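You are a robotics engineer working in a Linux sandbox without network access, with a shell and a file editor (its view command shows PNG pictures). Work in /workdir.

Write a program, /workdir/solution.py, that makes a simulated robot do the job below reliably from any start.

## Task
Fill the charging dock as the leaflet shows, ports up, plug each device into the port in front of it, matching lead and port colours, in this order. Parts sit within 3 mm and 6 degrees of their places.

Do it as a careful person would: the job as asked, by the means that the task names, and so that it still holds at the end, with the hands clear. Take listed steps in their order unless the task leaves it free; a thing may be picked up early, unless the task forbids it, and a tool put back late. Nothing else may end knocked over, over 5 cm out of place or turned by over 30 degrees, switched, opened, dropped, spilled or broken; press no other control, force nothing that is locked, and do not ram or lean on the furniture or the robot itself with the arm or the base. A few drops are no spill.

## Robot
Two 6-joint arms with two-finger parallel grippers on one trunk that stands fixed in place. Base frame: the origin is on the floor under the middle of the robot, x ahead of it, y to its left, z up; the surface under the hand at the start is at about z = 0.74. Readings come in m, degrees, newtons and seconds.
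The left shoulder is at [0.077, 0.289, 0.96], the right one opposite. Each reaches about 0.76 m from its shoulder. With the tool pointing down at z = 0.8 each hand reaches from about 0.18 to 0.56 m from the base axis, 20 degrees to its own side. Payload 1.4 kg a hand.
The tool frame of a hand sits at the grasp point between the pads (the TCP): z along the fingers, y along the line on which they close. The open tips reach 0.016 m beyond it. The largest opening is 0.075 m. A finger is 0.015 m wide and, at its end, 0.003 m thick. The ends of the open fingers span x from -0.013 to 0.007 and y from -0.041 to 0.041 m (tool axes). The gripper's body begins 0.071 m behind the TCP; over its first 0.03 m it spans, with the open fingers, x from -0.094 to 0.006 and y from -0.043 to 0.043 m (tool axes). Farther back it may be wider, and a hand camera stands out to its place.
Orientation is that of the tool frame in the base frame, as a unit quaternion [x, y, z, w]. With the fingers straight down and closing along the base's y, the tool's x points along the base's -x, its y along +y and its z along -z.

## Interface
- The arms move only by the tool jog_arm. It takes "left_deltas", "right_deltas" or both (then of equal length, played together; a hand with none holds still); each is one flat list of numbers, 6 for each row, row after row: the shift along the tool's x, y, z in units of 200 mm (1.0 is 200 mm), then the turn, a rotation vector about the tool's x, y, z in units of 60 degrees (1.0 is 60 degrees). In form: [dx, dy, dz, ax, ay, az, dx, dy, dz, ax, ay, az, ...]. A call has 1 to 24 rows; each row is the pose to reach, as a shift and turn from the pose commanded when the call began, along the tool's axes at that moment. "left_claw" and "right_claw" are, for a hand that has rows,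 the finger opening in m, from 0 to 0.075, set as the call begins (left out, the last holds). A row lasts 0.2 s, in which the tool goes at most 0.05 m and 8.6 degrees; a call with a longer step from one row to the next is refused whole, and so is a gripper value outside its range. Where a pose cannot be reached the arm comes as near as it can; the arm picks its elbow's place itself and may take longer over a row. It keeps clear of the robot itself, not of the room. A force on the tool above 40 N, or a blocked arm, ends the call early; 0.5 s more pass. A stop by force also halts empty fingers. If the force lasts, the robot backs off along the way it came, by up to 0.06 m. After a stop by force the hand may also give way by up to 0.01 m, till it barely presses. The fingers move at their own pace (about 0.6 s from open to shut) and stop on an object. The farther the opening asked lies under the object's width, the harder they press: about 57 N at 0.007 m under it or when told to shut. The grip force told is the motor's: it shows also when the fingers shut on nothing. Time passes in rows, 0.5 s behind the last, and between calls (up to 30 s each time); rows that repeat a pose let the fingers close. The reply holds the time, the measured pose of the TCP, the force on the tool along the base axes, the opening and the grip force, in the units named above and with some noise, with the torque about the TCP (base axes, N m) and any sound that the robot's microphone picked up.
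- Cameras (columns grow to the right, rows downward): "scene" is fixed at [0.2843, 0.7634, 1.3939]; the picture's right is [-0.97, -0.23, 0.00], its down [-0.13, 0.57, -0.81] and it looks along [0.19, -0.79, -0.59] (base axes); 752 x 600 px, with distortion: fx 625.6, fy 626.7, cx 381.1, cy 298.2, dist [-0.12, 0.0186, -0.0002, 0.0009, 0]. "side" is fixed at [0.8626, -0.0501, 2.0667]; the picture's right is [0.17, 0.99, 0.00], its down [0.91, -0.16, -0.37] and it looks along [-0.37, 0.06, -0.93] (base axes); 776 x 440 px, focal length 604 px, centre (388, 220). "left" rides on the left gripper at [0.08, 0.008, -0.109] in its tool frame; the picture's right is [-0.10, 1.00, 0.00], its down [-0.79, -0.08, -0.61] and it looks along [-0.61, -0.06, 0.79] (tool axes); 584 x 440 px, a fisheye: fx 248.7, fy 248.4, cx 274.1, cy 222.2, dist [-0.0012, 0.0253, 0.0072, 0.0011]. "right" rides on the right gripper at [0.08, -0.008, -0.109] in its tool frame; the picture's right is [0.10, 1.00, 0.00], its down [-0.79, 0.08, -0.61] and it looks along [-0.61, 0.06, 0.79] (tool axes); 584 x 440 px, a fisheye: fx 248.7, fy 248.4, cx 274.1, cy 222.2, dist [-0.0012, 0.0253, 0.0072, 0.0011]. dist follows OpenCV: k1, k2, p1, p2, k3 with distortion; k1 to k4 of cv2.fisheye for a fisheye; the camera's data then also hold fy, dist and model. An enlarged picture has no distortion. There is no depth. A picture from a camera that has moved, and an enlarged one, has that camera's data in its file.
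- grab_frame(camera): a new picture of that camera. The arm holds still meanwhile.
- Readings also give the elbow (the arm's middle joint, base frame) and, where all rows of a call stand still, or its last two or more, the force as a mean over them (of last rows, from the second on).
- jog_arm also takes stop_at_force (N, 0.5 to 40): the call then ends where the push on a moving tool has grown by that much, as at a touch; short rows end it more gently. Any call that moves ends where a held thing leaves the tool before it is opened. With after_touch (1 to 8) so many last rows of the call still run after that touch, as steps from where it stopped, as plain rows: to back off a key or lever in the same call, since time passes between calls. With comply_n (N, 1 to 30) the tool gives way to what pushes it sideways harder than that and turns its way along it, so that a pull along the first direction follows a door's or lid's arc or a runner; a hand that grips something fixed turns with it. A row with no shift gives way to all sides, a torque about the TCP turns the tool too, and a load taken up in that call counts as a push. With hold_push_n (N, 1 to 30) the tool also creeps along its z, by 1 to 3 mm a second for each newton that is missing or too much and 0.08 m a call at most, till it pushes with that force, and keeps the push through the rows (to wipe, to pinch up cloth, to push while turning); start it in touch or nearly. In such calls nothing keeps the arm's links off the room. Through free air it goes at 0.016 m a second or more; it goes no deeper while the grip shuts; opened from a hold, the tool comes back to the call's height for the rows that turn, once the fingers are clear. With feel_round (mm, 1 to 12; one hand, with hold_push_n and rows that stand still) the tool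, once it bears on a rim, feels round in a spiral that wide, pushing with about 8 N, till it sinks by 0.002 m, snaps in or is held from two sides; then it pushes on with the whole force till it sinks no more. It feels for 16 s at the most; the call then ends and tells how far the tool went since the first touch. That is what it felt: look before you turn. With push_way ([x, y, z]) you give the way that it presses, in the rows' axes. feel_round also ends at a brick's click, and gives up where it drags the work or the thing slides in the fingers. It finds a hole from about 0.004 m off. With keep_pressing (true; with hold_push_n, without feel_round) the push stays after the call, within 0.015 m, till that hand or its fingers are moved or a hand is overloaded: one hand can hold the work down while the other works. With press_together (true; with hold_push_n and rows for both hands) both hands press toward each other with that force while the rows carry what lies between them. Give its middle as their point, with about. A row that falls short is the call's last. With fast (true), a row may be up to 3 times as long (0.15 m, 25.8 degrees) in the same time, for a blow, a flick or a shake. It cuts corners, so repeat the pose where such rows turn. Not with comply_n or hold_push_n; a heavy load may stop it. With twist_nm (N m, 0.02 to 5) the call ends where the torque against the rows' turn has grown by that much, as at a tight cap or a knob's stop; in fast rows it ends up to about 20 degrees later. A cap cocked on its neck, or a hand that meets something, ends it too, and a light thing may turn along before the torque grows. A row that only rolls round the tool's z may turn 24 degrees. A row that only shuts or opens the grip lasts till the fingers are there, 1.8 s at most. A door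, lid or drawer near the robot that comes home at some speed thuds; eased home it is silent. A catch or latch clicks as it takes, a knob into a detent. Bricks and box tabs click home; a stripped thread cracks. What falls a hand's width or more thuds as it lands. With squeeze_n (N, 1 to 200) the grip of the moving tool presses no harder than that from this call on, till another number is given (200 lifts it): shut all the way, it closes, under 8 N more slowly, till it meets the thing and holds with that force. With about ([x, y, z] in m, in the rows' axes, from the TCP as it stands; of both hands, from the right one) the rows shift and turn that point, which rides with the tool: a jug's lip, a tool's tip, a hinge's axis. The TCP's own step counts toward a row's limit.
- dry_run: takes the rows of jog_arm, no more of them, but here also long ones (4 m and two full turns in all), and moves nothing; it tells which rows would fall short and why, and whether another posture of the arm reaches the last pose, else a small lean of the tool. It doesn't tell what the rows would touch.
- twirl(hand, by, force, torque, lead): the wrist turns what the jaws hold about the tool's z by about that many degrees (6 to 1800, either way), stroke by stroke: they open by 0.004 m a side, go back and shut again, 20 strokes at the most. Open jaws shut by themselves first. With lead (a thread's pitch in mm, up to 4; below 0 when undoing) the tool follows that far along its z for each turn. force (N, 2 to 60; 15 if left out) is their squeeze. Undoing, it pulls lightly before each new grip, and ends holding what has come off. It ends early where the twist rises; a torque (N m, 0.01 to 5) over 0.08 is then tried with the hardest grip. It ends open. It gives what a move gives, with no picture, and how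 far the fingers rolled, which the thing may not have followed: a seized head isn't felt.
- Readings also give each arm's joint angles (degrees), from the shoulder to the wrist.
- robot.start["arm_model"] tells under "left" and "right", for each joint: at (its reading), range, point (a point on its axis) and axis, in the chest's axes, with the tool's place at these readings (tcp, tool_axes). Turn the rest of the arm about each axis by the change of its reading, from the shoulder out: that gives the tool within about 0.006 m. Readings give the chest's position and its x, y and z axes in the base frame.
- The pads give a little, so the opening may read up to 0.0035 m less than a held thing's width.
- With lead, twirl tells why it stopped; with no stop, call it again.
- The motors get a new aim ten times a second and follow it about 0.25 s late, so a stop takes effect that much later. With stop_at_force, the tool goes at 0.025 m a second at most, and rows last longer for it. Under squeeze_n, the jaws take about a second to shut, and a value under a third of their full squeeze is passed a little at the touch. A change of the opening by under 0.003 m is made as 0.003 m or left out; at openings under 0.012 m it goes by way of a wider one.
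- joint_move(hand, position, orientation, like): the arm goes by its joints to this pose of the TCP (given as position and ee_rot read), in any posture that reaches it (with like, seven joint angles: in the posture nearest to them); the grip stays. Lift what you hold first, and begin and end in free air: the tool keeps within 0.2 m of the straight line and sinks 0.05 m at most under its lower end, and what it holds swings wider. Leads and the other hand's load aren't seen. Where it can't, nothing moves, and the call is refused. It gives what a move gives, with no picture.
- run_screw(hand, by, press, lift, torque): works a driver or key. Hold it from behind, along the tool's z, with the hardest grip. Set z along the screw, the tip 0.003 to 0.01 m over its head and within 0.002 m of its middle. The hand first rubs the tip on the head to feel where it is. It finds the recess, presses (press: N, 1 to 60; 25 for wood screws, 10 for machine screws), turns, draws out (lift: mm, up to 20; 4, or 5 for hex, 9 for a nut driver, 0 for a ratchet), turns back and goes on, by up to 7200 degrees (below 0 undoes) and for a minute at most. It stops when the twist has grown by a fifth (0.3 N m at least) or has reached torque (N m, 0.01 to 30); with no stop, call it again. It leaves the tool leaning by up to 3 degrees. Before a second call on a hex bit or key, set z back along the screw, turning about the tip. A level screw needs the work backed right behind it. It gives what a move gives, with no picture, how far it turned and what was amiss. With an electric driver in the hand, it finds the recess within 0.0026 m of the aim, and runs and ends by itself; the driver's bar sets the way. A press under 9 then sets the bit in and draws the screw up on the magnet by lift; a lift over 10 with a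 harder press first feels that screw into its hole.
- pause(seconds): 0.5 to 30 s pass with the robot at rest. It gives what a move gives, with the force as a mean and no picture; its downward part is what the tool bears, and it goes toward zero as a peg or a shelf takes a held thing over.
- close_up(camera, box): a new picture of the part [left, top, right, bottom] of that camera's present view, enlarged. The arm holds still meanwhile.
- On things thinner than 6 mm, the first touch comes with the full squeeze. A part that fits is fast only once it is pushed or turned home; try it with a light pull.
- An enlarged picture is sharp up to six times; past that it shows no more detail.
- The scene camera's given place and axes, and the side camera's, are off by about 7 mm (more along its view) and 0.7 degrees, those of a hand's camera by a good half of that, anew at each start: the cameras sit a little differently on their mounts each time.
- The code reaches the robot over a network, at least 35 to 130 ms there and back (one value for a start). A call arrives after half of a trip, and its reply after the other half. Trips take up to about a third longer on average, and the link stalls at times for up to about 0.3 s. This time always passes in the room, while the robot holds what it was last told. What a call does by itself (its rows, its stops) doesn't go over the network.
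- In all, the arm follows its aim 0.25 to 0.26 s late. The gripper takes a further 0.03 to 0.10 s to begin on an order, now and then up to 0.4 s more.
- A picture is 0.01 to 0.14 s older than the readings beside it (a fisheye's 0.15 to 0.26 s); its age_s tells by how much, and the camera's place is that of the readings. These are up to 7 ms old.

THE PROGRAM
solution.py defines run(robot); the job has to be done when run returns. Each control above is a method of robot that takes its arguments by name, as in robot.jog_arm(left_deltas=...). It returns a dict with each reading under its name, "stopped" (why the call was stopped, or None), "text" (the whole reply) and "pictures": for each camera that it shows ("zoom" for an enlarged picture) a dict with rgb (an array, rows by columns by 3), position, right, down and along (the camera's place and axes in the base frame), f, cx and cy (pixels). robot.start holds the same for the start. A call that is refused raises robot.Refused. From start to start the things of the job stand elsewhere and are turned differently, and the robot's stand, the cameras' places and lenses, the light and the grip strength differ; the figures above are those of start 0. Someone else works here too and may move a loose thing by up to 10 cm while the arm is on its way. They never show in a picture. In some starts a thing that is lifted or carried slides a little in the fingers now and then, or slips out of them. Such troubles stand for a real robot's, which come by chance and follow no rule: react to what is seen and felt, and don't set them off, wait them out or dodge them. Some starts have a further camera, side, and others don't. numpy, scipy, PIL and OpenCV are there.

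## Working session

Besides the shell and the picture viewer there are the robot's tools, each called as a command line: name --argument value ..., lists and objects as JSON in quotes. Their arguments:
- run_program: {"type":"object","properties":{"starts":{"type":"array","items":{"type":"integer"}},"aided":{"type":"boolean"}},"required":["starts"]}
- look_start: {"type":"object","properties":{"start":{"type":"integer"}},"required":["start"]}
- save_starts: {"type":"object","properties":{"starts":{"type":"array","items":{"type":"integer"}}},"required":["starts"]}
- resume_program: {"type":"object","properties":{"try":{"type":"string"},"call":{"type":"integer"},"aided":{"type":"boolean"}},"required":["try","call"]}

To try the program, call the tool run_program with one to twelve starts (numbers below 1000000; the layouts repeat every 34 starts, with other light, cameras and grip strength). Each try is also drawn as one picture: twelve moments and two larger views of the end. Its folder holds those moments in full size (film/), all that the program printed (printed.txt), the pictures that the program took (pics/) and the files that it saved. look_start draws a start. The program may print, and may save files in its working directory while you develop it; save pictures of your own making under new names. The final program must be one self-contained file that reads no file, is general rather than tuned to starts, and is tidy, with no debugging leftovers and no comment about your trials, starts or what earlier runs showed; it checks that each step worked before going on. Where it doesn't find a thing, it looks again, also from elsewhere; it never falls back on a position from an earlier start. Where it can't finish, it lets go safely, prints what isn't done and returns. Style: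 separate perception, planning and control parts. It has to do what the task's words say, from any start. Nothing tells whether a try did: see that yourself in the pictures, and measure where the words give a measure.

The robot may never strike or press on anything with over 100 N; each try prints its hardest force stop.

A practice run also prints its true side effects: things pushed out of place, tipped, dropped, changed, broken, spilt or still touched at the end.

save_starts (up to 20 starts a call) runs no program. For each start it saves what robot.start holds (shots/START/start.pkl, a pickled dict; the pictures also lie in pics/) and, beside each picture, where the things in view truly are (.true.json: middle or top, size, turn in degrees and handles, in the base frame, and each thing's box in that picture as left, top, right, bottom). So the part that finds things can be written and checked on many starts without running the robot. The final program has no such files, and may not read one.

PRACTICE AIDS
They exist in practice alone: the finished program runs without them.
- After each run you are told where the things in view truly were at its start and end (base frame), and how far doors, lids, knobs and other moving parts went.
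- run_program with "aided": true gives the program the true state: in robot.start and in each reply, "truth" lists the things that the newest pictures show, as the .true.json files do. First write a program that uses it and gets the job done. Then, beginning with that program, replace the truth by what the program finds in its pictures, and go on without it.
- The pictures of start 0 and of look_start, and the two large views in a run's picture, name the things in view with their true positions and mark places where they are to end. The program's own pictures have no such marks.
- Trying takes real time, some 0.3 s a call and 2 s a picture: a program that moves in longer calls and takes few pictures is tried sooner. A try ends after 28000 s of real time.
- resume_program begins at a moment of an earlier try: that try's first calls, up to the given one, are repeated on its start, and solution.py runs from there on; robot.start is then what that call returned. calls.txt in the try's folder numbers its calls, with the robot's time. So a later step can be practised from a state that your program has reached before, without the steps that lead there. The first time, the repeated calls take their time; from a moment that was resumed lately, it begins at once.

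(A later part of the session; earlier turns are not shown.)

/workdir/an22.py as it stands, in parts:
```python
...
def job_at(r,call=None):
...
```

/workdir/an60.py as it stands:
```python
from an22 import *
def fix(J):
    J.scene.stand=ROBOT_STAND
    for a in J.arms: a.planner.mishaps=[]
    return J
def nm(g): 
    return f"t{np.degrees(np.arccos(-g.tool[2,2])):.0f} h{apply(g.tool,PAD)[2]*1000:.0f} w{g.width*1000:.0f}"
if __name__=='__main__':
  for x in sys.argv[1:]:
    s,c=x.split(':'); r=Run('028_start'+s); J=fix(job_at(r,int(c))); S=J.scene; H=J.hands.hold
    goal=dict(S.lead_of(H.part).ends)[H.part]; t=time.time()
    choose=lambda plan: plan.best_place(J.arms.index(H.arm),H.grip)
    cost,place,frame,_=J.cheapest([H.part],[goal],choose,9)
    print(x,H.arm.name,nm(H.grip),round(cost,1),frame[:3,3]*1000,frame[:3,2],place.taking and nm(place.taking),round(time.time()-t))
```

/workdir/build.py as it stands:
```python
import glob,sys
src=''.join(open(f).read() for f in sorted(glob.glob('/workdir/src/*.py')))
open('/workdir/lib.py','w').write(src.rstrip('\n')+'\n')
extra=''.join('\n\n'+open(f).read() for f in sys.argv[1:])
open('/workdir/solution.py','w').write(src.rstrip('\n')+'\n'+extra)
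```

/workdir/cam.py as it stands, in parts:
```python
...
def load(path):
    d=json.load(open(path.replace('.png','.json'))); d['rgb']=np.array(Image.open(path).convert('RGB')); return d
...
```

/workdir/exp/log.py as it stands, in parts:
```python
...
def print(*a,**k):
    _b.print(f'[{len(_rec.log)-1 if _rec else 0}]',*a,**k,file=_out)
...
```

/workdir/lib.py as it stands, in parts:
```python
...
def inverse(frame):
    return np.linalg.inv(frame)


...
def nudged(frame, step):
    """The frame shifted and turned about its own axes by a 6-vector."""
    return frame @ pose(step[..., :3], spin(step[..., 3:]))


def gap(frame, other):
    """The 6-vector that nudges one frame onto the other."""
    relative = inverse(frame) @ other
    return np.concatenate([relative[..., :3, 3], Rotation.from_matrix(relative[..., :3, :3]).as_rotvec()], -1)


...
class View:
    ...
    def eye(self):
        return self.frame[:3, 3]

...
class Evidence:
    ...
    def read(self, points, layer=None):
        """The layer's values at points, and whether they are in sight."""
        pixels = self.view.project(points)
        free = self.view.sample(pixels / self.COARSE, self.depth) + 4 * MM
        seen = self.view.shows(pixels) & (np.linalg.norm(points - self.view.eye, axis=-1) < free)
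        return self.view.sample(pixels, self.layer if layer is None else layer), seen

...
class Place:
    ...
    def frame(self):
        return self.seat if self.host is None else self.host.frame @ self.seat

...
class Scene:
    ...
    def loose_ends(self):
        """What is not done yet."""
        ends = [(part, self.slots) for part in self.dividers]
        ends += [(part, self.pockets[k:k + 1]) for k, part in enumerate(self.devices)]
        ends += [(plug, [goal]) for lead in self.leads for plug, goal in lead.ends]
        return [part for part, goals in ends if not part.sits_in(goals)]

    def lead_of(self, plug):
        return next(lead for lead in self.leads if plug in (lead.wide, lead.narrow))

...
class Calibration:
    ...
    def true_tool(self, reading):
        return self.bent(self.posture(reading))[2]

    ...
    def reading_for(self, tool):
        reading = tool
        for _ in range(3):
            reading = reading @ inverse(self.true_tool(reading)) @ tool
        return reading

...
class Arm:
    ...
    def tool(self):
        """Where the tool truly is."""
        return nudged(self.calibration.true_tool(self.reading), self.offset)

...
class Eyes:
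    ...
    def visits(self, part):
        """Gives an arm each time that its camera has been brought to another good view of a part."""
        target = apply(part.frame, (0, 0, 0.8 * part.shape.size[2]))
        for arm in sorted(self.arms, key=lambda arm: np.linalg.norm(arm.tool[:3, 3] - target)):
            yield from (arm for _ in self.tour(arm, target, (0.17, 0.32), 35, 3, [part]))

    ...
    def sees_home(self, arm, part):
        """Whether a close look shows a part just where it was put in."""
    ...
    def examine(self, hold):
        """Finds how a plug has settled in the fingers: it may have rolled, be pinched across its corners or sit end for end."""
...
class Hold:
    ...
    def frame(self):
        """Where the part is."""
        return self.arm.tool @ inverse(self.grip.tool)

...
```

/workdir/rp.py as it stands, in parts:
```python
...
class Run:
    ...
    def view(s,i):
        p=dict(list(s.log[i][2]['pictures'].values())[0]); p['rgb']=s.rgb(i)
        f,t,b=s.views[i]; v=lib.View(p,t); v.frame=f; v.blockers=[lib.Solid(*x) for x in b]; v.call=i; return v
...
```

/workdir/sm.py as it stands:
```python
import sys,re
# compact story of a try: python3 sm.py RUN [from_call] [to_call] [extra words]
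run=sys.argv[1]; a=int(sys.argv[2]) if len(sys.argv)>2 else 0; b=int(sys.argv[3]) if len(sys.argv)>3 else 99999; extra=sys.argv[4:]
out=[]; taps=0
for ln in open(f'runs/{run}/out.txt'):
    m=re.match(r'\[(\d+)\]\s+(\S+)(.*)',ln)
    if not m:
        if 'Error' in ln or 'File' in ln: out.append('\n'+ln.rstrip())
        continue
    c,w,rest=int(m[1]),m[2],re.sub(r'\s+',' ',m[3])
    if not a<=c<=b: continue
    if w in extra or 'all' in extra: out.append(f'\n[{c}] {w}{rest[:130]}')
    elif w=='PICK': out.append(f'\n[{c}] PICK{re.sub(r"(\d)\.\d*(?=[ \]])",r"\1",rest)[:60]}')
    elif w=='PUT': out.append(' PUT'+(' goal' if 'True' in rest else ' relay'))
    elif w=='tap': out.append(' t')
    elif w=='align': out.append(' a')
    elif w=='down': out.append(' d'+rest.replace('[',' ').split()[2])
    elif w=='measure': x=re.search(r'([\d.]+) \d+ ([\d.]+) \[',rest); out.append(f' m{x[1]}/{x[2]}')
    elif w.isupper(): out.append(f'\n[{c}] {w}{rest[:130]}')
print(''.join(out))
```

```bash
cd /workdir && cat src/54_plan.py && cat an22.py | head -40 && sed -n 1,60p rp.py
```

```text
# ======================================================================
# Planning: keeping clear
# ======================================================================

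@dataclass
class Load:
    """What a hand carries: points in the tool frame, a length of lead that hangs down, and where a lead is tied."""
    points: np.ndarray
    hanging: float = 0.0
    tether: np.ndarray = None
    leash: float = 0.0

    def spare(self, tools):
        """How much farther from its tether the hand could go."""
        return np.inf if self.tether is None else self.leash - np.linalg.norm(tools[..., :3, 3] - self.tether, axis=-1)


NO_LOAD = Load(np.zeros((0, 3)))


def hand_spheres(openings):
    """Centres and radii of spheres that cover the hand at one or more openings, with least to spare at the fingertips."""
    groups = []
    for z, opening in itertools.product((15.5, 11, 6, 0, -6, -12, -19, -27, -35, -44, -53, -62, -71), np.ravel(openings)):
        points = np.vstack(finger_section(z, opening, 3 + int((16 - z) / 12)))
        groups.append((points / MM, np.clip((10 - z) / 12, 0, 5)))
    groups += [(lattice((-80, -56, -32, -8), (-36, -12, 12, 36), [-86]), 22), (lattice([-44], [0], (-120, -150, -185)), 40),
               (lattice(range(0, 80, 13), (-5, 5), [-118]), 10), (lattice([87], (-9, 9), [-118]), 19)]
    return (np.vstack([points for points, _ in groups]) * MM,
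            np.concatenate([np.full(len(points), radius) for points, radius in groups]) * MM)


class Planner:
    """Tests poses of one arm against the things around it and finds ways between them.

    `mishaps` are the poses in which the arm has had a setback.
    """

    MARGIN = 16 * MM
    EFFORT = np.array([1.0, 0.8, 0.6, 0.5, 0.5, 0.35])
    EXIT_SLOPES = np.array([0.15, 0.5, 0.15])

    def __init__(self, chain, calibration):
        self.chain, self.calibration = chain, calibration
        self.random, self.mishaps = np.random.default_rng(0), []

    def slack(self, tools):
        return self.chain.slack(self.calibration.reading_for(tools))

    def reluctance(self, tools):
        """A fee for poses like those of earlier mishaps."""
        gaps = (apart(mishap, tools) for mishap in self.mishaps)
        return sum((3.0 * (distance < 0.05) * (angle < 20) for distance, angle in gaps), np.zeros(tools.shape[:-2]))

    def solids(self, tool, opening):
        """The arm's links, its wrist and then its gripper at a pose."""
        joints, axes, _ = self.calibration.bent(self.calibration.posture(self.calibration.reading_for(tool)))
        crossing = (tool @ self.chain.crossing)[:3]
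        bones = [*joints[:4], crossing, crossing + 0.055 * self.chain.side * axes[4]]
        rods = [Solid.rod(start, end, 0.09) for start, end in zip(bones, bones[1:])]
        return rods + [solid.placed(tool) for solid in [*WRIST_SOLIDS, *gripper_solids(opening)]]

    def rooms(self, tools, obstacles, opening, load=NO_LOAD):
        """How far the arm and its load stay from the table and the solids, from the canopies and from the end of the leash."""
        hand, radii = hand_spheres(opening)
        joints, axes, _ = self.chain.links(self.chain.solve(tools)[0])
        forearm = joints[:, 2:3] + np.linspace(0.4, 1, 4)[:, None] * (joints[:, 3:4] - joints[:, 2:3])
        motor = (tools @ self.chain.crossing)[:, None, :3] + 0.06 * self.chain.side * axes[:, 4:5]
        lead = tools[:, None, :3, 3] - np.arange(load.hanging - 0.025, 0, -0.02)[:, None] * Z
        centres = np.concatenate([apply(tools, np.vstack([hand, load.points])), forearm, motor, lead], 1)
        radii = np.r_[radii, np.zeros(len(load.points)), np.full(5, 0.047), np.full(lead.shape[1], 0.025)]
        radii = np.broadcast_to(radii, centres.shape[:2])
        hard, soft = centres[..., 2] - TABLE_Z - radii, np.full(radii.shape, np.inf)
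        for obstacle in obstacles:
            low, high = obstacle.corners.min(0), obstacle.corners.max(0)
            near = np.maximum(low - centres, centres - high).max(-1) < radii + 2 * self.MARGIN
            room = soft if isinstance(obstacle, Canopy) else hard
            room[near] = np.minimum(room[near], obstacle.distance(centres[near]) - radii[near])
        return np.minimum(np.broadcast_arrays(hard.min(1), soft.min(1), load.spare(tools)), 2 * self.MARGIN).T

    def clearance(self, tools, obstacles, opening, load=NO_LOAD):
        return self.rooms(tools, obstacles, opening, load).min(1)

    def sweep(self, start, goal, step, degrees):
        """Tool poses on the straight way between two sets of joint angles, without the first."""
        coarse = self.chain.forward(np.linspace(start, goal, 13))
        distance, angle = apart(coarse[:-1], coarse[1:])
        count = int(12 * max(distance.max() / step, angle.max() / degrees)) + 1
        return self.chain.forward(np.linspace(start, goal, count + 1)[1:])

    def route(self, start, goal, obstacles, opening, load=NO_LOAD):
        """Joint angles of the corners of a free way between two tool poses. It brushes cords only if it has to."""
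        if self.slack(goal) < 0 or load.spare(goal) < -0.04:
            raise Setback("a pose is out of reach")
        solids = [obstacle for obstacle in obstacles if isinstance(obstacle, Solid)]
        for heeded, scatter in ((obstacles, 0.6), (obstacles, 1.0), (solids, 0.6), (solids, 1.0), (solids, 1.5), (solids, 1.5)):
            corners = self.find_way(np.array([start, goal]), scatter, heeded, opening, load)
            if corners is not None:
                if heeded is solids and len(solids) < len(obstacles): print("  BRUSH", start[:3, 3] * 1000, goal[:3, 3] * 1000)
                return corners
        raise Setback("no free way for the arm")

    def find_way(self, ends, scatter, *setting):
        """The shortest way between two poses, by some random stopovers, on which the room grows as it leaves either end."""
        tight, end_slack = self.rooms(ends, *setting)[:, None], self.slack(ends).min()

        def free(a, b):
            tools = self.sweep(a, b, 12 * MM, 4.0)
            reach = np.array([distance + 0.002 * angle for distance, angle in (apart(end, tools) for end in ends)])
            needed = np.minimum(self.MARGIN, np.min(tight + self.EXIT_SLOPES * reach[..., None], 0)) - np.array([1.5, 8, 8]) * MM
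            return self.slack(tools).min() > min(1.0, end_slack - 0.5) and np.all(self.rooms(tools, *setting) > needed)

        nodes = self.chain.solve(ends)[0]
        if free(*nodes):
            return nodes
        nodes = np.vstack([nodes, self.stopovers(ends, scatter, *setting)])
        cost = np.linalg.norm((nodes[:, None] - nodes) * self.EFFORT, axis=-1) + 8.0
        cost[0, 1] = cost[1, 0] = 0
        known = set()
        for _ in range(120):
            lengths, before = dijkstra(cost, indices=1, return_predecessors=True)
            if np.isinf(lengths[0]):
                break
            path = [0]
            while path[-1] != 1:
                path.append(before[path[-1]])
            for a, b in zip(path, path[1:]):
                if (a, b) not in known and not free(nodes[a], nodes[b]):
                    cost[a, b] = cost[b, a] = 0
                    break
                known.add((a, b))
            else:
                return nodes[path]
        return None

    def stopovers(self, ends, scatter, *setting):
        """Free postures above both ends of a way and around its middle."""
        lifts = lattice((0, -0.03, -0.07, -0.12), [0], (0.025, 0.05, 0.09, 0.14, 0.2))
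        above = np.concatenate([shifted(end, lifts) for end in ends])
        a, b = self.chain.solve(ends)[0]
        angles = a + self.random.random((300, 1)) * (b - a)
        angles += scatter * (self.random.normal(size=(300, 6)) * (8, 12, 14, 18, 10, 18) + (0, -10, 0, -8, 0, 0))
        tools = np.concatenate([above, self.chain.forward(np.clip(angles, *self.chain.limits.T))])
        tools = tools[self.slack(tools) > 3]
        return self.chain.solve(tools[self.clearance(tools, *setting) > self.MARGIN][:80])[0]

    def viewpoints(self, target, distances, solids, opening, elevation):
        """Free tool poses from which the camera looks down on a point, ahead of the fingers."""
        count = 2500
        draw = lambda low, high: self.random.uniform(low, high, count)
        bearing = heading(target - self.chain.root)
        rotations = turn(Z, bearing) @ turn(X, draw(-30, 30)) @ hand_rotation(draw(-85, 85) - 0.4 * bearing, draw(-20, 55))
        sights = dot(rotations, (turn(-Y, draw(-2, 22)) @ Z)[:, None])
        eyes = target - sights * draw(*distances)[:, None]
        tools = pose(eyes - rotations @ self.calibration.mount[:3, 3], rotations)
        tools = tools[(self.slack(tools) > 7) & (-sights[:, 2] > np.sin(np.radians(elevation)))][:400]
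        return tools[self.clearance(tools, solids, opening) > self.MARGIN] if len(tools) else tools
import sys,pickle,time
from rp import *
import lib
from lib import *
exec(open('exp/snap.py').read())
def job_at(r,call=None):
    sn=pickle.load(open(r.d+'/snaps.pkl','rb')); k=max(c for c in sn if call is None or c<=call) if call is None or any(c<=call for c in sn) else min(sn)
    J=load_job(sn[k],None,vars(lib))
    if J.scene.bare.shape!=J.scene.cells.shape[:2]: J.scene.bare=np.zeros(J.scene.cells.shape[:2],bool)
    for a in J.arms:
        if not hasattr(a,'partner'): a.partner,a.snapped=J.arms[a is J.arms[0]],False
        if not hasattr(a,'heard'):
            a.heard=set()
            for p in J.scene.plugs: p.snapped=bool(p.depth)
    return J
if __name__=='__main__':
    r=Run('018_start4'); J=job_at(r)
    ks=[k for k in r.files if r.log[k][0]=='grab_frame' and 45<k<73]
    views=[r.view(k) for k in ks]; print(ks)
    part=J.scene.devices[1]; part.frame=None
    ev=J.eyes.evidence(views,part); shape=part.shape
    corners = (*TABLE_AREA[0], TABLE_Z + 3 * MM), (*TABLE_AREA[1], TABLE_Z + shape.size[2])
    print(blobs(shape,ev,*corners,20)*1000)
    for st,tb in ((STANDING,False),(LYING,True)):
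        for sc,f,flat in search(shape,ev,*corners,st,tb):
            t=time.time()
            fit=fit_part(views,shape,f,pose(apply(f,shape.body.centre)),spreads([8,8,1],[.5,.5,10]),J.scene.solids(part),WIDE_REACHES[:4])
            print(round(sc,2),flat,apply(f,shape.body.centre)*1000,round(fit.support,2),fit.count,apply(fit.frame,shape.body.centre)*1000,round(time.time()-t,1))
import pickle,glob,json,numpy as np,cv2
from PIL import Image
import lib
np.set_printoptions(linewidth=200,suppress=True,precision=2)
U=np.r_[[1000]*3,[57.3]*3]; lib.U=U
class Run:
    def __init__(s,d):
        s.d=d=d if '/' in d else glob.glob(f'runs/{d}')[0]
        s.log,s.notes,s.views=pickle.load(open(f'{d}/log.pkl','rb'))
        fs=sorted((f for f in glob.glob(f'{d}/pics/*.png') if not f.split('/')[-1].startswith('000_')),key=lambda f:int(f.split('/')[-1].split('_')[0]))
        ks=[k for k,l in enumerate(s.log) if k and l[2].get('pictures')]
        s.files=dict(zip(ks[::-1],fs[::-1])); s.seed=int(d.split('start')[-1].split('_')[0])
    def rgb(s,i): return np.array(Image.open(s.files[i]).convert('RGB'))
    def view(s,i):
        p=dict(list(s.log[i][2]['pictures'].values())[0]); p['rgb']=s.rgb(i)
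        f,t,b=s.views[i]; v=lib.View(p,t); v.frame=f; v.blockers=[lib.Solid(*x) for x in b]; v.call=i; return v
    def tagged(s,*t): return [n for n in s.notes if n[:len(t)]==t]
def draw(v,pts,col=(0,255,0),im=None,r=0,k=1):
    if im is None: im=cv2.resize(v.rgb,None,fx=k,fy=k,interpolation=cv2.INTER_CUBIC) if k!=1 else v.rgb.copy()
    for u in (v.project(pts)+.5)*k-.5:
        if abs(u).max()<5000: cv2.circle(im,tuple(int(round(x*8)) for x in u),int(r*8)+6,col,-1,cv2.LINE_AA,3)
    return im
def label(im,t): cv2.putText(im,str(t),(4,22),0,.7,(255,255,0),2); return im
def tile(ims,out,cols=3,w=None):
    if w: ims=[cv2.resize(i,(w,int(i.shape[0]*w/i.shape[1])),interpolation=cv2.INTER_AREA) for i in ims]
    h=max(i.shape[0] for i in ims); w=max(i.shape[1] for i in ims)
    W=np.zeros((h*((len(ims)+cols-1)//cols),w*cols,3),np.uint8)
    for k,i in enumerate(ims): W[k//cols*h:k//cols*h+i.shape[0],k%cols*w:k%cols*w+i.shape[1]]=i
    Image.fromarray(W).save(out)
def true_scene(seed,dock,off):
    from tr import truth
    from lib import Scene,flat_pose,inverse,RACK_SLOTS,resting,LYING,turn,Y
    S=Scene(); S.dock=dock; T=truth(seed)
    def fr(t): return flat_pose(t['centre'][0]+off[0],t['centre'][1]+off[1],t['foot_top_z'][0],t['yaw']+90)
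    for p,n in zip(S.devices,('small phone','big battery pack','slim battery pack','pocket speaker')):
        if n in T: p.frame=fr(T[n])
    S.rack.frame=S.devices[0].frame@inverse(RACK_SLOTS[0])
    for p,F in zip(S.dividers,RACK_SLOTS[1:]): p.frame=S.rack.frame@F
    for p in S.wide_plugs+S.narrow_plugs:
        t=T.get(p.shape.name)
        if t: p.frame=resting(p.shape,LYING[0],np.array(t['centre'])+(*off,0),t['yaw']-90)@lib.pose((0,0,p.shape.body.centre[2]-p.shape.size[2]/2))
    return S
OFF={3:(.004,-.0046),5:(-.0038,.009),10:(0,-.013),13:(.009,-.002),14:(-.003,.0045),26:(.013,-.0087)}
```

```bash
cd /workdir && cat src/70_arm.py && cat src/40_scene.py
```

```text
# ======================================================================
# Control: one arm
# ======================================================================

ROW_UNITS = np.r_[[0.2] * 3, [np.radians(60)] * 3]


class Arm:
    """Moves one arm to true poses and takes pictures with its camera.

    `offset` is what the calibration was last seen to miss; it fades as the hand goes elsewhere.
    """

    MOST_TRIM, NEGLIGIBLE = spreads(5, 1.5), spreads(0, 0.3)

    def __init__(self, robot, name, chain):
        self.robot, self.name, self.chain = robot, name, chain
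        self.lens = View(robot.start["pictures"][name])
        self.calibration = Calibration(chain, inverse(chain.tool) @ self.lens.told)
        self.planner = Planner(chain, self.calibration)
        self.table = self.lens.table
        self.partner, self.heard = None, set()
        self.take(robot.start)
        self.command = self.reading
        self.load = NO_LOAD
        self.offset, self.trim = np.zeros(6), np.zeros(6)

    def take(self, reply):
        rotation = Rotation.from_quat(reply[f"{self.name}_ee_rot"]).as_matrix()
        self.reading = pose(reply[f"{self.name}_position"], rotation)
        self.opening = float(np.clip(reply[f"{self.name}_width"], 0, WIDE_OPEN))
        self.force, self.squeeze = np.array(reply[f"{self.name}_ft_force"]), reply[f"{self.name}_finger_force"]
        self.heard |= {sound for sound in ("snap", "pop") if sound in str(reply.get("heard"))}

    @property
    def tool(self):
        """Where the tool truly is."""
        return nudged(self.calibration.true_tool(self.reading), self.offset)

    @property
    def aim(self):
        """Where the tool would be if nothing held it back."""
        return nudged(self.calibration.true_tool(self.command), self.offset)

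    def solids(self):
        return self.planner.solids(self.tool, self.opening)

    def play(self, tools, rest=1, claw=None, **options):
        """Runs through true poses, one a row. Tells whether it got to the end; a hard knock is a setback."""
        tools = np.concatenate([tools] + [tools[-1:]] * rest) @ inverse(nudged(np.eye(4), self.offset))
        readings = self.calibration.reading_for(tools)
        if claw is not None:
            options[f"{self.name}_claw"] = float(np.clip(claw, 0, WIDE_OPEN))
        for rows in np.array_split(readings, -(-len(readings) // 24)):
            deltas = (gap(self.command, rows) / ROW_UNITS).ravel().tolist()
            try:
                reply = self.robot.jog_arm(**{f"{self.name}_deltas": deltas}, **options)
            except self.robot.Refused as refusal:
                raise Setback(f"the {self.name} arm refused a move: {refusal}") from None
            self.take(reply)
            self.command = rows[-1]
            if reply["stopped"] or "out of reach" in reply["text"]:
                self.command = self.reading
                if reply["stopped"] and "as much as was asked" in reply["stopped"]:
                    return False
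                raise Setback(f"the {self.name} arm was stopped: {reply['stopped'] or 'out of reach'}")
        return True

    def slide(self, tool, step=12 * MM, **options):
        """Goes straight to a pose."""
        return self.play(line(self.aim, tool, step), **options)

    def travel(self, tool, solids, pace=1.0):
        """Goes to a pose by a free way."""
        corners = self.planner.route(self.aim, tool, solids + self.partner.solids(), self.opening, self.load)
        legs = [self.planner.sweep(a, b, pace * 42 * MM, pace * 7.5) for a, b in zip(corners, corners[1:])]
        rows = np.concatenate([np.concatenate([leg, leg[-1:]]) for leg in legs])
        distances, angles = apart(self.aim, rows)
        offsets = np.minimum.accumulate(np.exp(-(distances / 0.12) ** 2 - (angles / 45) ** 2))[:, None] * self.offset
        self.offset, self.trim = offsets[-1], np.zeros(6)
        self.play(nudged(rows, self.offset - offsets))
        distance, angle = apart(self.command, self.reading)
        if distance > 4 * MM or angle > 0.8:
            self.command = self.reading
            self.slide(tool)

    def settle(self, tool, swing_degrees=1.0):
        """Goes to a pose close by, rocks the joints' friction off there and makes up for any sag."""
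        rocking = ((-1) ** np.arange(9) * np.linspace(1, 0, 9))[:, None] * spreads(0, swing_degrees)
        for _ in range(2):
            self.play(np.concatenate([line(self.aim, tool, 6 * MM), nudged(tool, rocking)]), rest=0)
            lag = gap(self.command, self.reading)
            if np.all(np.abs(lag) < spreads(1.5, 0.5)):
                return
            trim = np.clip(self.trim + 0.8 * lag, -self.MOST_TRIM, self.MOST_TRIM)
            self.command, self.trim = nudged(self.command, trim - self.trim), trim

    def make_up(self, point=np.eye(4), share=1.0):
        """Adds to the coming moves a share of what a frame on the hand lags behind its aim, but for the last bit of its turn."""
        lag = gap(self.command @ point, self.reading @ point)
        lag -= np.clip(lag, -self.NEGLIGIBLE, self.NEGLIGIBLE)
        self.command = nudged(self.command @ point, lag * share) @ inverse(point)

    def set_fingers(self, opening, **options):
        self.play(self.aim[None], rest=3, claw=opening, **options)

    def reopen(self, opening, solids):
        """Changes the opening of empty fingers, first rising till they have the room."""
        if abs(opening - self.opening) > 3 * MM:
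            tools = shifted(self.aim, lattice((0, -0.03), [0], (0, 0.025, 0.05, 0.09)))
            room = np.min([self.planner.clearance(tools, solids, width) for width in np.linspace(self.opening, opening, 7)], 0)
            best = np.where(self.planner.slack(tools) > 2, np.minimum(room, 7 * MM), -1).argmax()
            if best:
                self.travel(tools[best], solids)
            self.set_fingers(opening)

    def rise(self, solids):
        """Goes up, and a little back if it must, till the hand is well clear."""
        tools = shifted(self.aim, lattice((0, -0.03), [0], np.arange(0, 0.17, 0.02)))
        room = np.minimum(self.planner.clearance(tools, solids, self.opening, self.load), Planner.MARGIN)
        best = np.where(self.planner.slack(tools) > 2, room, -1).argmax()
        if best:
            self.slide(tools[best], 20 * MM)

    def placed(self, view):
        view.frame = self.tool @ self.calibration.mount
        view.blockers = [solid.placed(self.tool) for solid in gripper_solids(self.opening)] + self.partner.solids()
        return view

    def posed(self, picture):
        view = View(picture, self.table)
        self.reading = view.told @ inverse(self.calibration.nominal_mount)
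        return self.placed(view)

    def ready(self):
        """The camera as it is now, for telling what it would see."""
        return self.placed(self.lens)

    def trust(self, view):
        """Takes the hand's pose from a view of its camera that has been set right."""
        self.offset = gap(self.calibration.true_tool(self.reading), view.frame @ inverse(self.calibration.mount))
        self.placed(view)

    def glance(self):
        """A wide picture."""
        return self.posed(self.robot.grab_frame(camera=self.name)["pictures"][self.name])

    def look(self, points, margin=6):
        """A close picture of some points, as far as the camera covers them."""
        box = self.ready().box_around(points, margin)
        return self.posed(self.robot.close_up(camera=self.name, box=box)["pictures"]["zoom"])


# ======================================================================
# Perception: what is known of the table
# ======================================================================

UNEXPLORED = Solid.box(pose((0.5, 0, 0.81)), (0.64, 1.2, 0.15))
TABLE_AREA = np.array([(0.17, -0.66), (0.8, 0.62)])


class Canopy:
    """The room that the cord of a seated plug may take up: a mound around the plug's tail."""

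    def __init__(self, tail):
        self.top = tail + 0.04 * Z
        self.corners = self.top + lattice((-0.15, 0.15), (-0.15, 0.15), (-0.3, 0))

    def distance(self, points):
        """How high points are above the mound."""
        aside = np.linalg.norm((points - self.top)[..., :2], axis=-1)
        return points[..., 2] - self.top[2] + 2 * np.maximum(aside - 0.045, 0)


@dataclass(eq=False)
class Place:
    """Where a part can be left: on the table, `depth` deep in its `host` or else in the dock, or to the other hand's `taking`."""
    seat: np.ndarray
    depth: float = 0.0
    host: "Part" = None
    fee: float = 0.0
    taking: "Grip" = None

    @property
    def frame(self):
        return self.seat if self.host is None else self.host.frame @ self.seat

    @property
    def is_socket(self):
        return self.host is not None and self.host.shape.has_port

    @property
    def most_tilt(self):
        """How far from upright a hand may work here."""
        return 58 if self.depth else 100

    @property
    def mouth(self):
        return self.frame @ pose(self.depth * Z)


@dataclass(eq=False)
class Part:
    """A loose thing. It has no frame while it is lost or held, and no place unless it was left in one."""
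    shape: Shape
    frame: np.ndarray = None
    place: Place = None
    snapped: bool = False

    @property
    def middle(self):
        return apply(self.frame, self.shape.body.centre)

    @property
    def tail(self):
        return apply(self.frame, self.shape.size[2] * Z)

    @property
    def depth(self):
        return self.place.depth if self.place else 0.0

    @property
    def solid(self):
        return self.shape.solid(self.frame)

    @property
    def standing(self):
        return self.frame is not None and self.frame[2, 2] > 0.9

    @property
    def is_loose_plug(self):
        return self.shape.is_plug and not self.depth

    @property
    def grip_frame(self):
        """The pose to plan a grip on."""
        return squared(self.shape, self.frame) if self.is_loose_plug else self.frame

    def sits_in(self, places):
        """Whether the part is in one of some places, the right way up and all the way down."""
        if self.place not in places or not self.standing:
            return False
        return self.snapped if self.shape.is_plug else abs(self.height) < 3 * MM

    @property
    def height(self):
        """How far the part stands above its place."""
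        return (inverse(self.place.frame) @ self.frame)[2, 3]

    def forget(self):
        self.frame, self.place, self.snapped = None, None, False


@dataclass(eq=False)
class Lead:
    """A lead's plugs, the dock's port and the device's socket that they belong in, and the `haunt` to look for them first."""
    wide: Part
    narrow: Part
    port: Place
    socket: Place
    haunt: np.ndarray = None
    tugs: int = 0
    attempts: int = 0

    @property
    def colour(self):
        return self.wide.shape.body.tint

    @property
    def ends(self):
        return (self.wide, self.port), (self.narrow, self.socket)

    @property
    def open_ends(self):
        return [(plug, goal) for plug, goal in self.ends if not plug.sits_in([goal])]

    @property
    def loose_plugs(self):
        return [plug for plug in (self.wide, self.narrow) if plug.is_loose_plug]

    @property
    def lost_plugs(self):
        return [plug for plug in self.loose_plugs if plug.frame is None]

    @property
    def waiting_spot(self):
        """Where on the table a plug's tip is handiest: toward the right shoulder, with the cord stretched out from the port."""
        port = self.port.frame[:3, 3]
        back = np.clip(port[0] - 0.21, 0.2, 0.25)
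        return np.array([port[0] - back, port[1] - np.sqrt(0.27 ** 2 - back ** 2), TABLE_Z])

    @property
    def outward(self):
        return unit((self.waiting_spot - self.port.frame[:3, 3]) * (1, 1, 0))

    @property
    def haunts(self):
        """Where a lead that has been handled is likely to be, each as a middle and half a width."""
        bay = (self.port.frame + self.socket.frame)[:3, 3] / 2 - 0.03 * X
        return [] if self.haunt is None else [(self.haunt, 0.09), (self.waiting_spot - 0.08 * self.outward, 0.16), (bay, 0.13)]

    @property
    def is_laid_out(self):
        """Whether the narrow plug will stay within reach when the wide one is taken to its port."""
        if len(self.loose_plugs) < 2 or self.tugs >= 3:
            return True
        return self.narrow.frame is not None and np.linalg.norm(self.narrow.middle - self.waiting_spot) < 0.085

    def tether(self, plug=None):
        """Where the cord leaves a seated plug, other than the given one; None if there is none."""
        tails = [other.tail for other, _ in self.ends if other.depth and other is not plug]
        return tails[0] if tails else None

    def can_reach(self, point):
        return self.tether() is None or np.linalg.norm(point - self.tether()) < LEAD_LENGTH

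    @property
    def tips(self):
        return np.array([plug.frame[:3, 3] for plug in self.loose_plugs if plug.frame is not None])

    def distance_to_tips(self, points):
        return np.linalg.norm(points[:, None] - self.tips, axis=-1).min(1)

    def place_at(self, plug, frame):
        """The port that a plug stands in if it has some pose, or else None."""
        goal = dict(self.ends)[plug]
        return goal if frame[2, 2] > 0.9 and apart(frame, goal.frame)[0] < 10 * MM else None

    def adopt(self, options, least_merit):
        """Gives the lost plugs the best poses on offer that go together. Tells whether none is lost then."""
        for merit, frame, plug in sorted(options, key=lambda option: -option[0]):
            gaps = [np.linalg.norm(apply(frame, plug.shape.body.centre) - other.middle) for other, _ in self.ends if other.frame is not None]
            if merit > least_merit and plug.frame is None and all(11 * MM < length < LEAD_LENGTH for length in gaps):
                plug.frame, plug.place = frame, self.place_at(plug, frame)
                print("  plug", plug.shape.name, round(merit, 2), frame[:3, 3] * 1000, frame[:3, 2], frame[2, 0].round(2))
        return not self.lost_plugs

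    def stir(self):
        """Forgets where the loose plugs were: the cord drags them along."""
        for plug in self.loose_plugs:
            plug.forget()


class Scene:
    """The dock and the parts, in a base frame that is pinned to the dock."""

    def __init__(self):
        self.dock, self.slots, self.pockets, self.leads = None, [], [], []
        self.rack = Part(RACK)
        self.rack_slots = [Place(slot, RACK.size[2] - slot[2, 3], self.rack) for slot in RACK_SLOTS]
        self.dividers = [Part(DIVIDER, None, place) for place in self.rack_slots[1:]]
        self.devices = [Part(DEVICES[0], None, self.rack_slots[0])] + [Part(shape) for shape in DEVICES[1:]]
        self.plugs, self.stand = [], ROBOT_STAND
        self.cells = level_grid(*TABLE_AREA.T, TABLE_Z, 4 * MM)
        self.bare = np.zeros(self.cells.shape[:2], bool)
        self.surveyed = False

    @property
    def parts(self):
        return [self.rack, *self.dividers, *self.devices, *self.plugs]

    def set_dock(self, frame):
        self.dock = frame
        self.slots, self.pockets, ports = (
            [Place(frame @ pose((x, y, -depth)), depth) for y in ys]
            for x, ys, depth in ((ROW_X, SLOT_Y, SLOT_DEPTH), (ROW_X, BAY_Y, POCKET_DEPTH), (PORT_X, BAY_Y, WIDE_PLUGS[0].tip)))
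        for wide, narrow, port, device in zip(WIDE_PLUGS, NARROW_PLUGS, ports, self.devices):
            socket = Place(pose((device.shape.size[2] - narrow.tip) * Z), narrow.tip, device)
            self.leads.append(Lead(Part(wide), Part(narrow), port, socket))
            self.plugs += self.leads[-1].loose_plugs

    def place_stand(self, shift):
        self.stand = [solid.placed(pose(shift)) for solid in ROBOT_STAND]

    def set_rack(self, frame):
        """Puts the rack somewhere, with all that stands in it."""
        self.rack.frame = frame
        for part in self.within(self.rack_slots):
            part.frame = part.place.frame

    def loose_ends(self):
        """What is not done yet."""
        ends = [(part, self.slots) for part in self.dividers]
        ends += [(part, self.pockets[k:k + 1]) for k, part in enumerate(self.devices)]
        ends += [(plug, [goal]) for lead in self.leads for plug, goal in lead.ends]
        return [part for part, goals in ends if not part.sits_in(goals)]

    def lead_of(self, plug):
        return next(lead for lead in self.leads if plug in (lead.wide, lead.narrow))

    def within(self, places):
        return [part for part in self.parts if part.place in places]

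    def empty(self, places):
        return [place for place in places if not any(part.place is place for part in self.parts)]

    def solids(self, *without):
        """Everything of known place, but for some parts."""
        solids = [part.solid for part in self.parts if part.frame is not None and part not in without]
        if self.dock is not None:
            solids += [solid.placed(self.dock) for solid in DOCK_SOLIDS]
        return solids + self.stand

    def canopies(self):
        return [Canopy(plug.tail) for plug in self.plugs if plug.depth]

    def stalks(self):
        """The first stretch of cord above each seated plug."""
        return [Solid.rod(plug.tail, plug.tail + 0.025 * Z, 10 * MM) for plug in self.plugs if plug.depth]

    def obstacles(self, *without):
        """What an arm has to keep clear of: till the next survey after a surprise, that is the whole table."""
        return self.solids(*without) + self.canopies() + [UNEXPLORED] * (not self.surveyed)

    def landmarks(self, place, view):
        """The edges of what a deep place is in."""
        host = place.host
        if host is None:
            return DOCK_EDGES.placed(self.dock)
        edges = shape_edges(host.shape, view, host.frame)
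        return (Edges.join([edges, RACK_EDGES]) if host is self.rack else edges).placed(host.frame)

    def note_bare(self, view):
        """Keeps track of where nothing lies on the table."""
        ratios = cv2.GaussianBlur(view.image, (0, 0), 0.8) / view.table
        other = np.max([likeness(ratios, name) for name in (*COLOURS, "black")], 0)
        bare = view.sample(view.project(self.cells), (other < 0.1 + 1.5 * likeness(ratios, "table")).astype(np.float32))
        seen = view.sees(self.cells, self.solids())
        self.bare[seen] = bare[seen] > 0.5

    def free_spots(self, part, room):
        """Points of the table with nothing else within some distance."""
        free = self.bare.copy()
        if part.frame is not None:
            free |= part.solid.distance(self.cells + 3 * MM * Z) < 8 * MM
        for solid in self.solids(part):
            free &= solid.distance(self.cells + 3 * MM * Z) > 6 * MM
        spots = ndimage.distance_transform_edt(np.pad(free, 1), 4 * MM)[1:-1, 1:-1] > room
        return self.cells[::7, ::7][spots[::7, ::7]]
```

```bash
cd /workdir && cat > an63.py <<'E'
from an60 import *
lib.NOTES=[]
def fake(J):
    for a in J.arms:
        def play(tools,rest=1,claw=None,a=a,**k):
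            a.command=a.reading=a.calibration.reading_for(tools[-1]@inverse(nudged(np.eye(4),a.offset)))
            a.rows=getattr(a,'rows',0)+len(tools)
            if claw is not None: a.opening=claw
            return True
        a.play=play
    return J
if __name__=='__main__':
  for s in sys.argv[1:]:
    r=Run('028_start'+s); J=fake(fix(job_at(r))); S=J.scene
    print(s,[p.shape.name for p in S.loose_ends()],S.surveyed)
    for p in S.plugs+S.devices:
        if p.frame is None: continue
        t=time.time(); n=[]
        try:
            for a in J.eyes.visits(p): n.append(a.name[0]+str(int(1000*np.linalg.norm((a.tool@a.calibration.mount)[:3,3]-p.middle))))
        except Setback as e: n.append(str(e))
        print(p.shape.name,n,round(time.time()-t,1))
E
python3 an63.py 38 45; python3 sm.py 028_start53 560 590 all | cut -c1-170
```

```text
38 [] True
wide red plug ['r304', 'r272', 'r262', 'l304', 'l227', 'l311'] 1.0
narrow red plug ['l199', 'l213', 'l217', 'r198', 'r309', 'r227'] 0.5
wide white plug ['r268', 'r294', 'r293', 'l275', 'l210', 'l301'] 1.0
narrow white plug ['l239', 'l310', 'l318', 'r216', 'r221', 'r243'] 0.6
wide blue plug ['r276', 'r247', 'r245', 'l309', 'l290', 'l259'] 0.7
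narrow blue plug ['l272', 'l269', 'l310', 'r230', 'r318', 'r295'] 0.5
wide yellow plug ['r246', 'r265', 'r234', 'l304', 'l252', 'l271'] 0.6
narrow yellow plug ['l288', 'l309', 'l309', 'r231', 'r287', 'r264'] 0.5
phone ['r256', 'r274', 'r317', 'l274', 'l330', 'l281'] 0.7
big battery pack ['l254', 'l306', 'l333', 'r272', 'r332', 'r296'] 0.7
slim battery pack ['r280', 'r299', 'r293', 'l305', 'l321', 'l325'] 0.6
speaker ['l292', 'l269', 'l333', 'r253', 'r240', 'r312'] 1.1
45 [] True
wide red plug ['l314', 'l304', 'l196', 'r278', 'r320', 'r241'] 1.6
narrow red plug ['r237', 'r182', 'r294', 'l193', 'l228', 'l294'] 0.5
wide white plug ['l322', 'l314', 'l260', 'r201', 'r242', 'r315'] 1.5
narrow white plug ['r297', 'r236', 'r288', 'l204', 'l280', 'l309'] 0.6
wide blue plug ['l255', 'l245', 'l313', 'r277', 'r245', 'r278'] 0.7
narrow blue plug ['r284', 'r239', 'r268', 'l225', 'l181', 'l309'] 0.6
wide yellow plug ['l189', 'l222', 'l226', 'r244', 'r238', 'r286'] 1.4
narrow yellow plug ['r277', 'r195', 'r301', 'l302', 'l269', 'l246'] 0.6
phone ['l282', 'l290', 'l275', 'r261', 'r272', 'r317'] 0.6
big battery pack ['r322', 'r295', 'r299', 'l266', 'l330', 'l311'] 0.7
slim battery pack ['l275', 'l252', 'l286', 'r229', 'r232', 'r276'] 0.7
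speaker ['r254', 'r240', 'r241', 'l316', 'l284', 'l285'] 1.1

[560] gripped 11.799999999999999 12.9 [-0.4 -0.6 1.1]
[561] PUT 8.4 False [320. 9.81 930. ]
[561] PASS right [0.04 0.53 0.85] [12.84 -0. 31.01] [-0.8 0. -0.6]
[564] offered 0.59 84 [-2.05 -1.94 0.03 0.28 -2.98 -1.63]
[567] offered 0.44 55 [ 0.38 0.29 0.03 -0.84 -0.23 1.02]
[569] taken 12.200000000000001 12.9 [0.7 0.4 1.1]
[571] PUT 0.3 True [495.15 -30.55 871.5 ]
[573] WATCH 20 20 [-0.21 -0.85 0.48] 0.04
[576] socket 0.28 4 [5.88 6.06]
[576] anchor 0.43 26 [-3.8 4.95 1.57 0.06 -0.82 0.06]
[576] gauge narrow red plug 1 0.72 63 0.69 [-10.31 -0.02 4.87 -0.62 36.16 0.26]
[577] socket 0.35 4 [ 0.82 -6.39]
[577] anchor 0.57 35 [-1.46 1.55 1.67 -0. -0.03 0.02]
[577] side 0.47 32 [-2.46 -0.33 -1.93 -0.61 -5.72 -0.18]
[578] socket 0.98 4 [1.42 2.02]
[578] side 0.31 30 [ 0.93 -0.08 1.46 -0.01 0.02 -0. ]
[578] SETBACK the port for the narrow red plug is not to be seen
[579] PUT 13.9 False [320. 9.81 930. ]
[579] PASS left [-0.13 0.71 0.69] [-13.44 0. -0.31] [0.8 0. 0.6]
[584] offered 0.38 56 [ 0.03 -4.21 1.16 -4.49 -0.96 -0.99]
[584] SETBACK the narrow red plug is not in the hand as it should be
[585] ASIDE narrow red plug 2.0 [320.71 -62.94 739.07]
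```

```bash
cd /workdir && cat > an64.py <<'E'
from an63 import *
import re
def set_view(a,v):
    tool=v.frame@inverse(a.calibration.mount); a.offset=np.zeros(6); a.reading=a.command=a.calibration.reading_for(tool)
    a.offset=gap(a.calibration.true_tool(a.reading),tool); a.look=lambda *x,**k: v
if __name__=='__main__':
  ims=[]
  for s in sys.argv[1:]:
    r=Run('028_start'+s); sn=pickle.load(open(r.d+'/snaps.pkl','rb')); L=open(r.d+'/out.txt').read().split('\n')
    want=False
    for l in L:
        m=re.match(r'\[(\d+)\]\s+(\S+)',l)
        if not m: continue
        c=int(m[1])
        if m[2]=='PUT': want=c
        if m[2]=='gauge' and 'plug' in l and want:
            J=fix(job_at(r,want)); H=J.hands.hold; want=False
            if H is None: continue
            v=r.view(c); set_view(H.arm,v); print(s,c,H.part.shape.name,end=''); t=time.time()
            J.eyes.examine(H)
E
python3 an64.py 53 38 44 2>&1 | cut -c1-170
```

```text
53 485 wide red plug  examine 16.3 [np.float64(0.73), np.float64(0.47)] [ 0.74 -0.04  0.27  0.24 -0.6   0.15]
53 576 narrow red plug  examine 12.2 [np.float64(0.46), np.float64(0.57)] [   0.16    0.12   39.15    0.09 -179.85    0.08]
53 642 narrow red plug  examine 11.8 [np.float64(0.65), np.float64(0.46)] [ 0.04 -0.01 -1.02  0.06 -0.03 -0.16]
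53 735 wide white plug  examine 15.9 [np.float64(0.66), np.float64(0.28)] [-0.41 -0.05  0.38 -0.14  0.28 -0.01]
53 793 narrow white plug  examine 11.8 [np.float64(0.59), np.float64(0.37)] [-0.13 -0.01  0.28 -0.1   0.13  0.03]
53 946 wide blue plug  examine 15.9 [np.float64(0.62), np.float64(0.43)] [ 0.07 -0.05 -0.22 -0.13  0.06 -0.01]
53 988 narrow blue plug  examine 11.8 [np.float64(0.73), np.float64(0.42)] [ 0.29 -0.21 -0.64 -0.11 -0.13  0.01]
53 1116 narrow blue plug  examine 7.0 [np.float64(0.59), np.float64(0.4)] [ 0.08 -0.07  0.16 -0.02 -0.14  0.37]
53 1199 wide yellow plug  examine 16.3 [np.float64(0.89), np.float64(0.25)] [-0.3  -0.06  0.21  0.01  0.37  0.01]
53 1302 narrow yellow plug  examine 12.2 [np.float64(0.75), np.float64(0.38)] [-0.36  0.07 -0.19 -0.02  0.37  0.  ]
38 612 wide red plug  examine 16.3 [np.float64(0.79), np.float64(0.2)] [ 1.47  0.01  0.89  0.12 -4.45  0.57]
38 701 wide white plug  examine 15.9 [np.float64(0.78), np.float64(0.25)] [-0.63 -0.08  0.04 -0.06  0.51 -0.01]
38 841 narrow white plug  examine 11.8 [np.float64(0.66), np.float64(0.23)] [ 0.22 -0.39  5.67 -1.4  -1.36 -0.26]
38 940 wide blue plug  examine 15.9 [np.float64(0.74), np.float64(0.27)] [-0.32 -0.01  0.43  0.06  0.52 -0.01]
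38 984 narrow blue plug  examine 12.2 [np.float64(0.79), np.float64(0.43)] [-0.1  -0.01  1.   -0.02  0.24  0.09]
38 1070 wide yellow plug  examine 15.9 [np.float64(0.64), np.float64(0.07)] [-1.18 -0.06 -0.73  0.01  0.68 -0.09]
38 1113 narrow yellow plug  examine 11.8 [np.float64(0.62), np.float64(0.43)] [ 0.22  0.08  0.14 -0.12 -0.23 -0.04]
38 1173 wide red plug  examine 8.1 [np.float64(0.71), np.float64(0.34)] [ 0.28 -0.06  0.14  1.71 -0.49 -0.22]
38 1229 narrow red plug  examine 7.4 [np.float64(0.43), np.float64(0.46)] [  -0.87   -1.38   38.6  -175.85    1.24   -2.52]
38 1288 narrow white plug  examine 12.2 [np.float64(0.82), np.float64(0.47)] [ 0.09  0.1  -0.15  0.3   0.1   0.07]
38 1373 wide white plug  examine 16.3 [np.float64(0.88), np.float64(0.15)] [ 0.08  0.04 -0.24 -0.24  0.28  0.49]
44 433 wide red plug  examine 16.0 [np.float64(0.73), np.float64(0.49)] [-0.74  0.04  1.34  0.02  0.64  0.01]
44 486 narrow red plug  examine 12.4 [np.float64(0.71), np.float64(0.35)] [-0.32  0.03  0.47  0.13  0.32  0.03]
44 654 wide white plug  examine 16.2 [np.float64(0.76), np.float64(0.43)] [-0.39 -0.05  0.15 -0.1   0.48  0.  ]
44 713 narrow white plug  examine 11.8 [np.float64(0.59), np.float64(0.44)] [ 0.34  0.09 -0.12  0.07 -0.3   0.03]
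44 803 wide blue plug  examine 16.0 [np.float64(0.8), np.float64(0.45)] [ 0.12  0.05 -0.01  0.43  0.36  0.55]
44 855 narrow blue plug  examine 12.8 [np.float64(0.14), np.float64(0.31)] [ -0.09   1.19  38.79  -0.05 179.91  -0.87]
44 861 narrow blue plug  examine 12.0 [np.float64(0.19), np.float64(0.34)] [ -0.08   1.17  38.8   -0.04 179.91  -0.84]
44 986 wide yellow plug  examine 16.0 [np.float64(0.86), np.float64(0.18)] [-0.78 -0.1   0.28 -0.17  0.54  0.05]
44 1048 narrow yellow plug  examine 13.9 [np.float64(0.43), np.float64(0.36), np.float64(0.26), np.float64(0.18)] [ 0.25  0.36  1.88  0.2   0.01 29.05]
44 1057 narrow yellow plug  examine 13.9 [np.float64(0.35), np.float64(0.54), np.float64(0.14), np.float64(0.13)] [  0.24   0.06   0.66  -0.14   0.07 -29.04]
44 1171 narrow blue plug  examine 7.1 [np.float64(0.36), np.float64(0.2)] [ 0.4   0.06 -0.19 -0.01 -0.2  -0.01]
44 1177 narrow blue plug  examine 6.9 [np.float64(0.41), np.float64(0.21)] [ 0.63  0.04 -0.11 -0.01 -0.41 -0.18]
44 1209 narrow blue plug  examine 7.1 [np.float64(0.71), np.float64(0.51)] [-0.1   0.39 -0.26  0.16 -0.14  0.15]
44 1295 narrow yellow plug  examine 8.0 [np.float64(0.48), np.float64(0.29)] [-0.8   0.02 -0.15 -0.01  0.49  0.18]
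```

```bash
cd /workdir && cat > an65.py <<'E'
from an64 import *
for s,a,b in (('36',1485,1508),('38',1311,1332),('41',1555,1571),('53',1325,1347)):
    r=Run('028_start'+s); J=fix(job_at(r,a)); S=J.scene
    for n in r.notes:
        if n[0]=='fit' and a<=n[1]<=b:
            p=[p for p in S.parts if p.shape.name==n[2]][0]; arm=[x for x in J.arms if x.name==r.log[n[1]][1]['camera']]
            if not arm: continue
            if p.shape.is_plug: p.place=dict(S.lead_of(p).ends)[p]
            if p.place is None: continue
            set_view(arm[0],r.view(n[1])); print(s,n[1],end=' ')
            import io,contextlib
            o=io.StringIO()
            with contextlib.redirect_stdout(o): ok=J.eyes.sees_home(arm[0],p)
            print(ok,o.getvalue().split('\n')[-2])
E
python3 an65.py 2>&1 | cut -c1-150
```

```text
36 1485 True   seated wide red plug 0.94 1.0 [-0.01  0.35  2.23 -0.41 -0.01  0.43]
36 1487 False   seated narrow red plug 0.49 1.0 [-0.26 -0.48  0.52 -0.09  1.73  0.44]
36 1489 False   seated narrow red plug 0.6 1.0 [-0.74 -0.05  0.62 -0.15  2.37 -0.3 ]
36 1491 False   seated wide white plug 0.37 0.5 [-0.14  0.09  2.11  5.05 -0.55 -0.1 ]
36 1493 False   seated narrow white plug 0.47 0.69 [ 0.59 -0.26  1.02  0.01  0.35  0.15]
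36 1495 False   seated narrow white plug 0.35 0.22 [0.28 0.42 1.4  0.16 0.   0.05]
36 1497 False   seated narrow white plug 0.49 0.83 [ 0.01  0.45  0.16  1.15  0.09 -0.18]
36 1500 False   seated narrow white plug 0.4 0.81 [ 0.34 -0.04  0.92 -0.75  0.19 -0.29]
36 1502 True   seated wide blue plug 0.79 1.0 [ 0.09  0.18  0.84  0.43 -0.57 -0.62]
36 1504 False   seated narrow blue plug 0.51 1.0 [-0.04 -0.31 -0.05  0.31 -0.1  -0.39]
36 1506 True   seated wide yellow plug 0.95 1.0 [-0.1   0.37  0.64  0.58  0.59 -0.09]
36 1508 True   seated narrow yellow plug 0.86 1.0 [-0.43 -0.24  0.71 -0.54  1.24 -0.24]
38 1311 True   seated wide red plug 0.98 1.0 [-0.09  0.42  0.85  1.22  0.07 -0.4 ]
38 1313 True   seated narrow red plug 0.81 0.97 [-0.41  0.11  0.44 -0.08 -0.37 -0.36]
38 1315 False   seated wide white plug 0.68 0.16 [ 0.68 -0.61  1.06  2.1   0.43  0.21]
38 1317 False   seated wide white plug 0.36 0.25 [ 0.82  1.08 -0.07 -0.21 -1.97 -0.26]
38 1319 False   seated wide white plug 0.4 0.12 [ 0.53 -0.08  0.27  0.06 -0.07  0.11]
38 1322 False   seated wide white plug 0.45 0.23 [ 1.22  1.   -0.02 -0.35 -3.16 -0.12]
38 1324 False   seated wide white plug 0.36 0.22 [-1.08  0.37 -1.27 -0.42  0.24 -0.2 ]
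38 1326 False   seated wide white plug 0.54 0.3 [ 0.15  0.03  0.38 -0.12  0.29 -0.08]
38 1328 True   seated narrow white plug 0.73 0.52 [-0.25 -0.21  0.28 -0.61  0.73 -1.32]
38 1330 True   seated wide blue plug 0.69 0.98 [-0.05  0.27 -0.73 -0.33  0.32  0.29]
38 1332 True   seated narrow blue plug 0.7 1.0 [-0.09 -0.09  0.7  -0.1   0.61 -1.34]
41 1555 True   seated wide red plug 0.79 1.0 [-0.05 -0.09  0.06  0.32  0.19 -1.38]
41 1557 True   seated narrow red plug 0.71 1.0 [-0.14  0.43 -0.1  -0.83  0.61  0.03]
41 1559 False   seated wide white plug 0.55 0.59 [-0.04 -0.09  0.36 -0.25  0.31 -0.24]
41 1561 False   seated narrow white plug 0.37 0.27 [ 0.95 -0.65  0.73  0.27 -1.55 -0.04]
41 1563 True   seated wide blue plug 0.84 1.0 [-0.02  0.21 -0.29 -0.57  0.23 -0.14]
41 1566 True   seated narrow blue plug 0.87 1.0 [0.52 0.3  1.03 0.44 1.35 0.23]
41 1569 True   seated wide yellow plug 0.94 1.0 [ 0.12  0.59  1.25  0.86 -0.31 -0.57]
41 1571 True   seated narrow yellow plug 0.69 1.0 [0.33 0.32 0.22 0.47 1.99 0.54]
53 1325 False   seated wide red plug 0.7 0.0 [ 1.98  1.39 -0.03  2.57 -2.86  0.31]
53 1327 True   seated narrow red plug 0.8 0.98 [-0.24 -0.14  1.41 -3.19  1.06 -0.21]
53 1329 True   seated wide white plug 0.95 0.98 [-0.15  0.19  0.82  0.76  0.65 -1.2 ]
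53 1331 False   seated narrow white plug 0.39 1.0 [-0.01 -0.56  0.26 -0.75 -0.32 -0.56]
53 1333 True   seated wide blue plug 0.96 1.0 [-0.09  0.22  0.53  1.56  0.15  0.4 ]
53 1335 False   seated narrow blue plug 0.31 0.5 [ 0.35  0.52  0.71  1.43  0.45 -0.02]
53 1337 False   seated narrow blue plug 0.47 1.0 [ 0.58  0.05 -0.14  0.1   0.1   0.32]
53 1339 False   seated narrow blue plug 0.38 0.91 [ 0.52 -0.75  1.37  0.16  0.82 -0.33]
53 1343 True   seated narrow blue plug 0.74 1.0 [-0.16 -0.31  1.85  2.6   0.3   0.3 ]
53 1345 True   seated wide yellow plug 0.91 1.0 [-0.07  0.47  0.53  2.04 -1.12 -0.37]
53 1347 True   seated narrow yellow plug 0.76 1.0 [ 0.35  0.21  0.59 -0.05 -0.6  -0.06]
```

```bash
cd /workdir && cp -r src src_ctx12 && python3 build.py exp/log.py && python3 -c "import solution"
```

```text
(no output)
```

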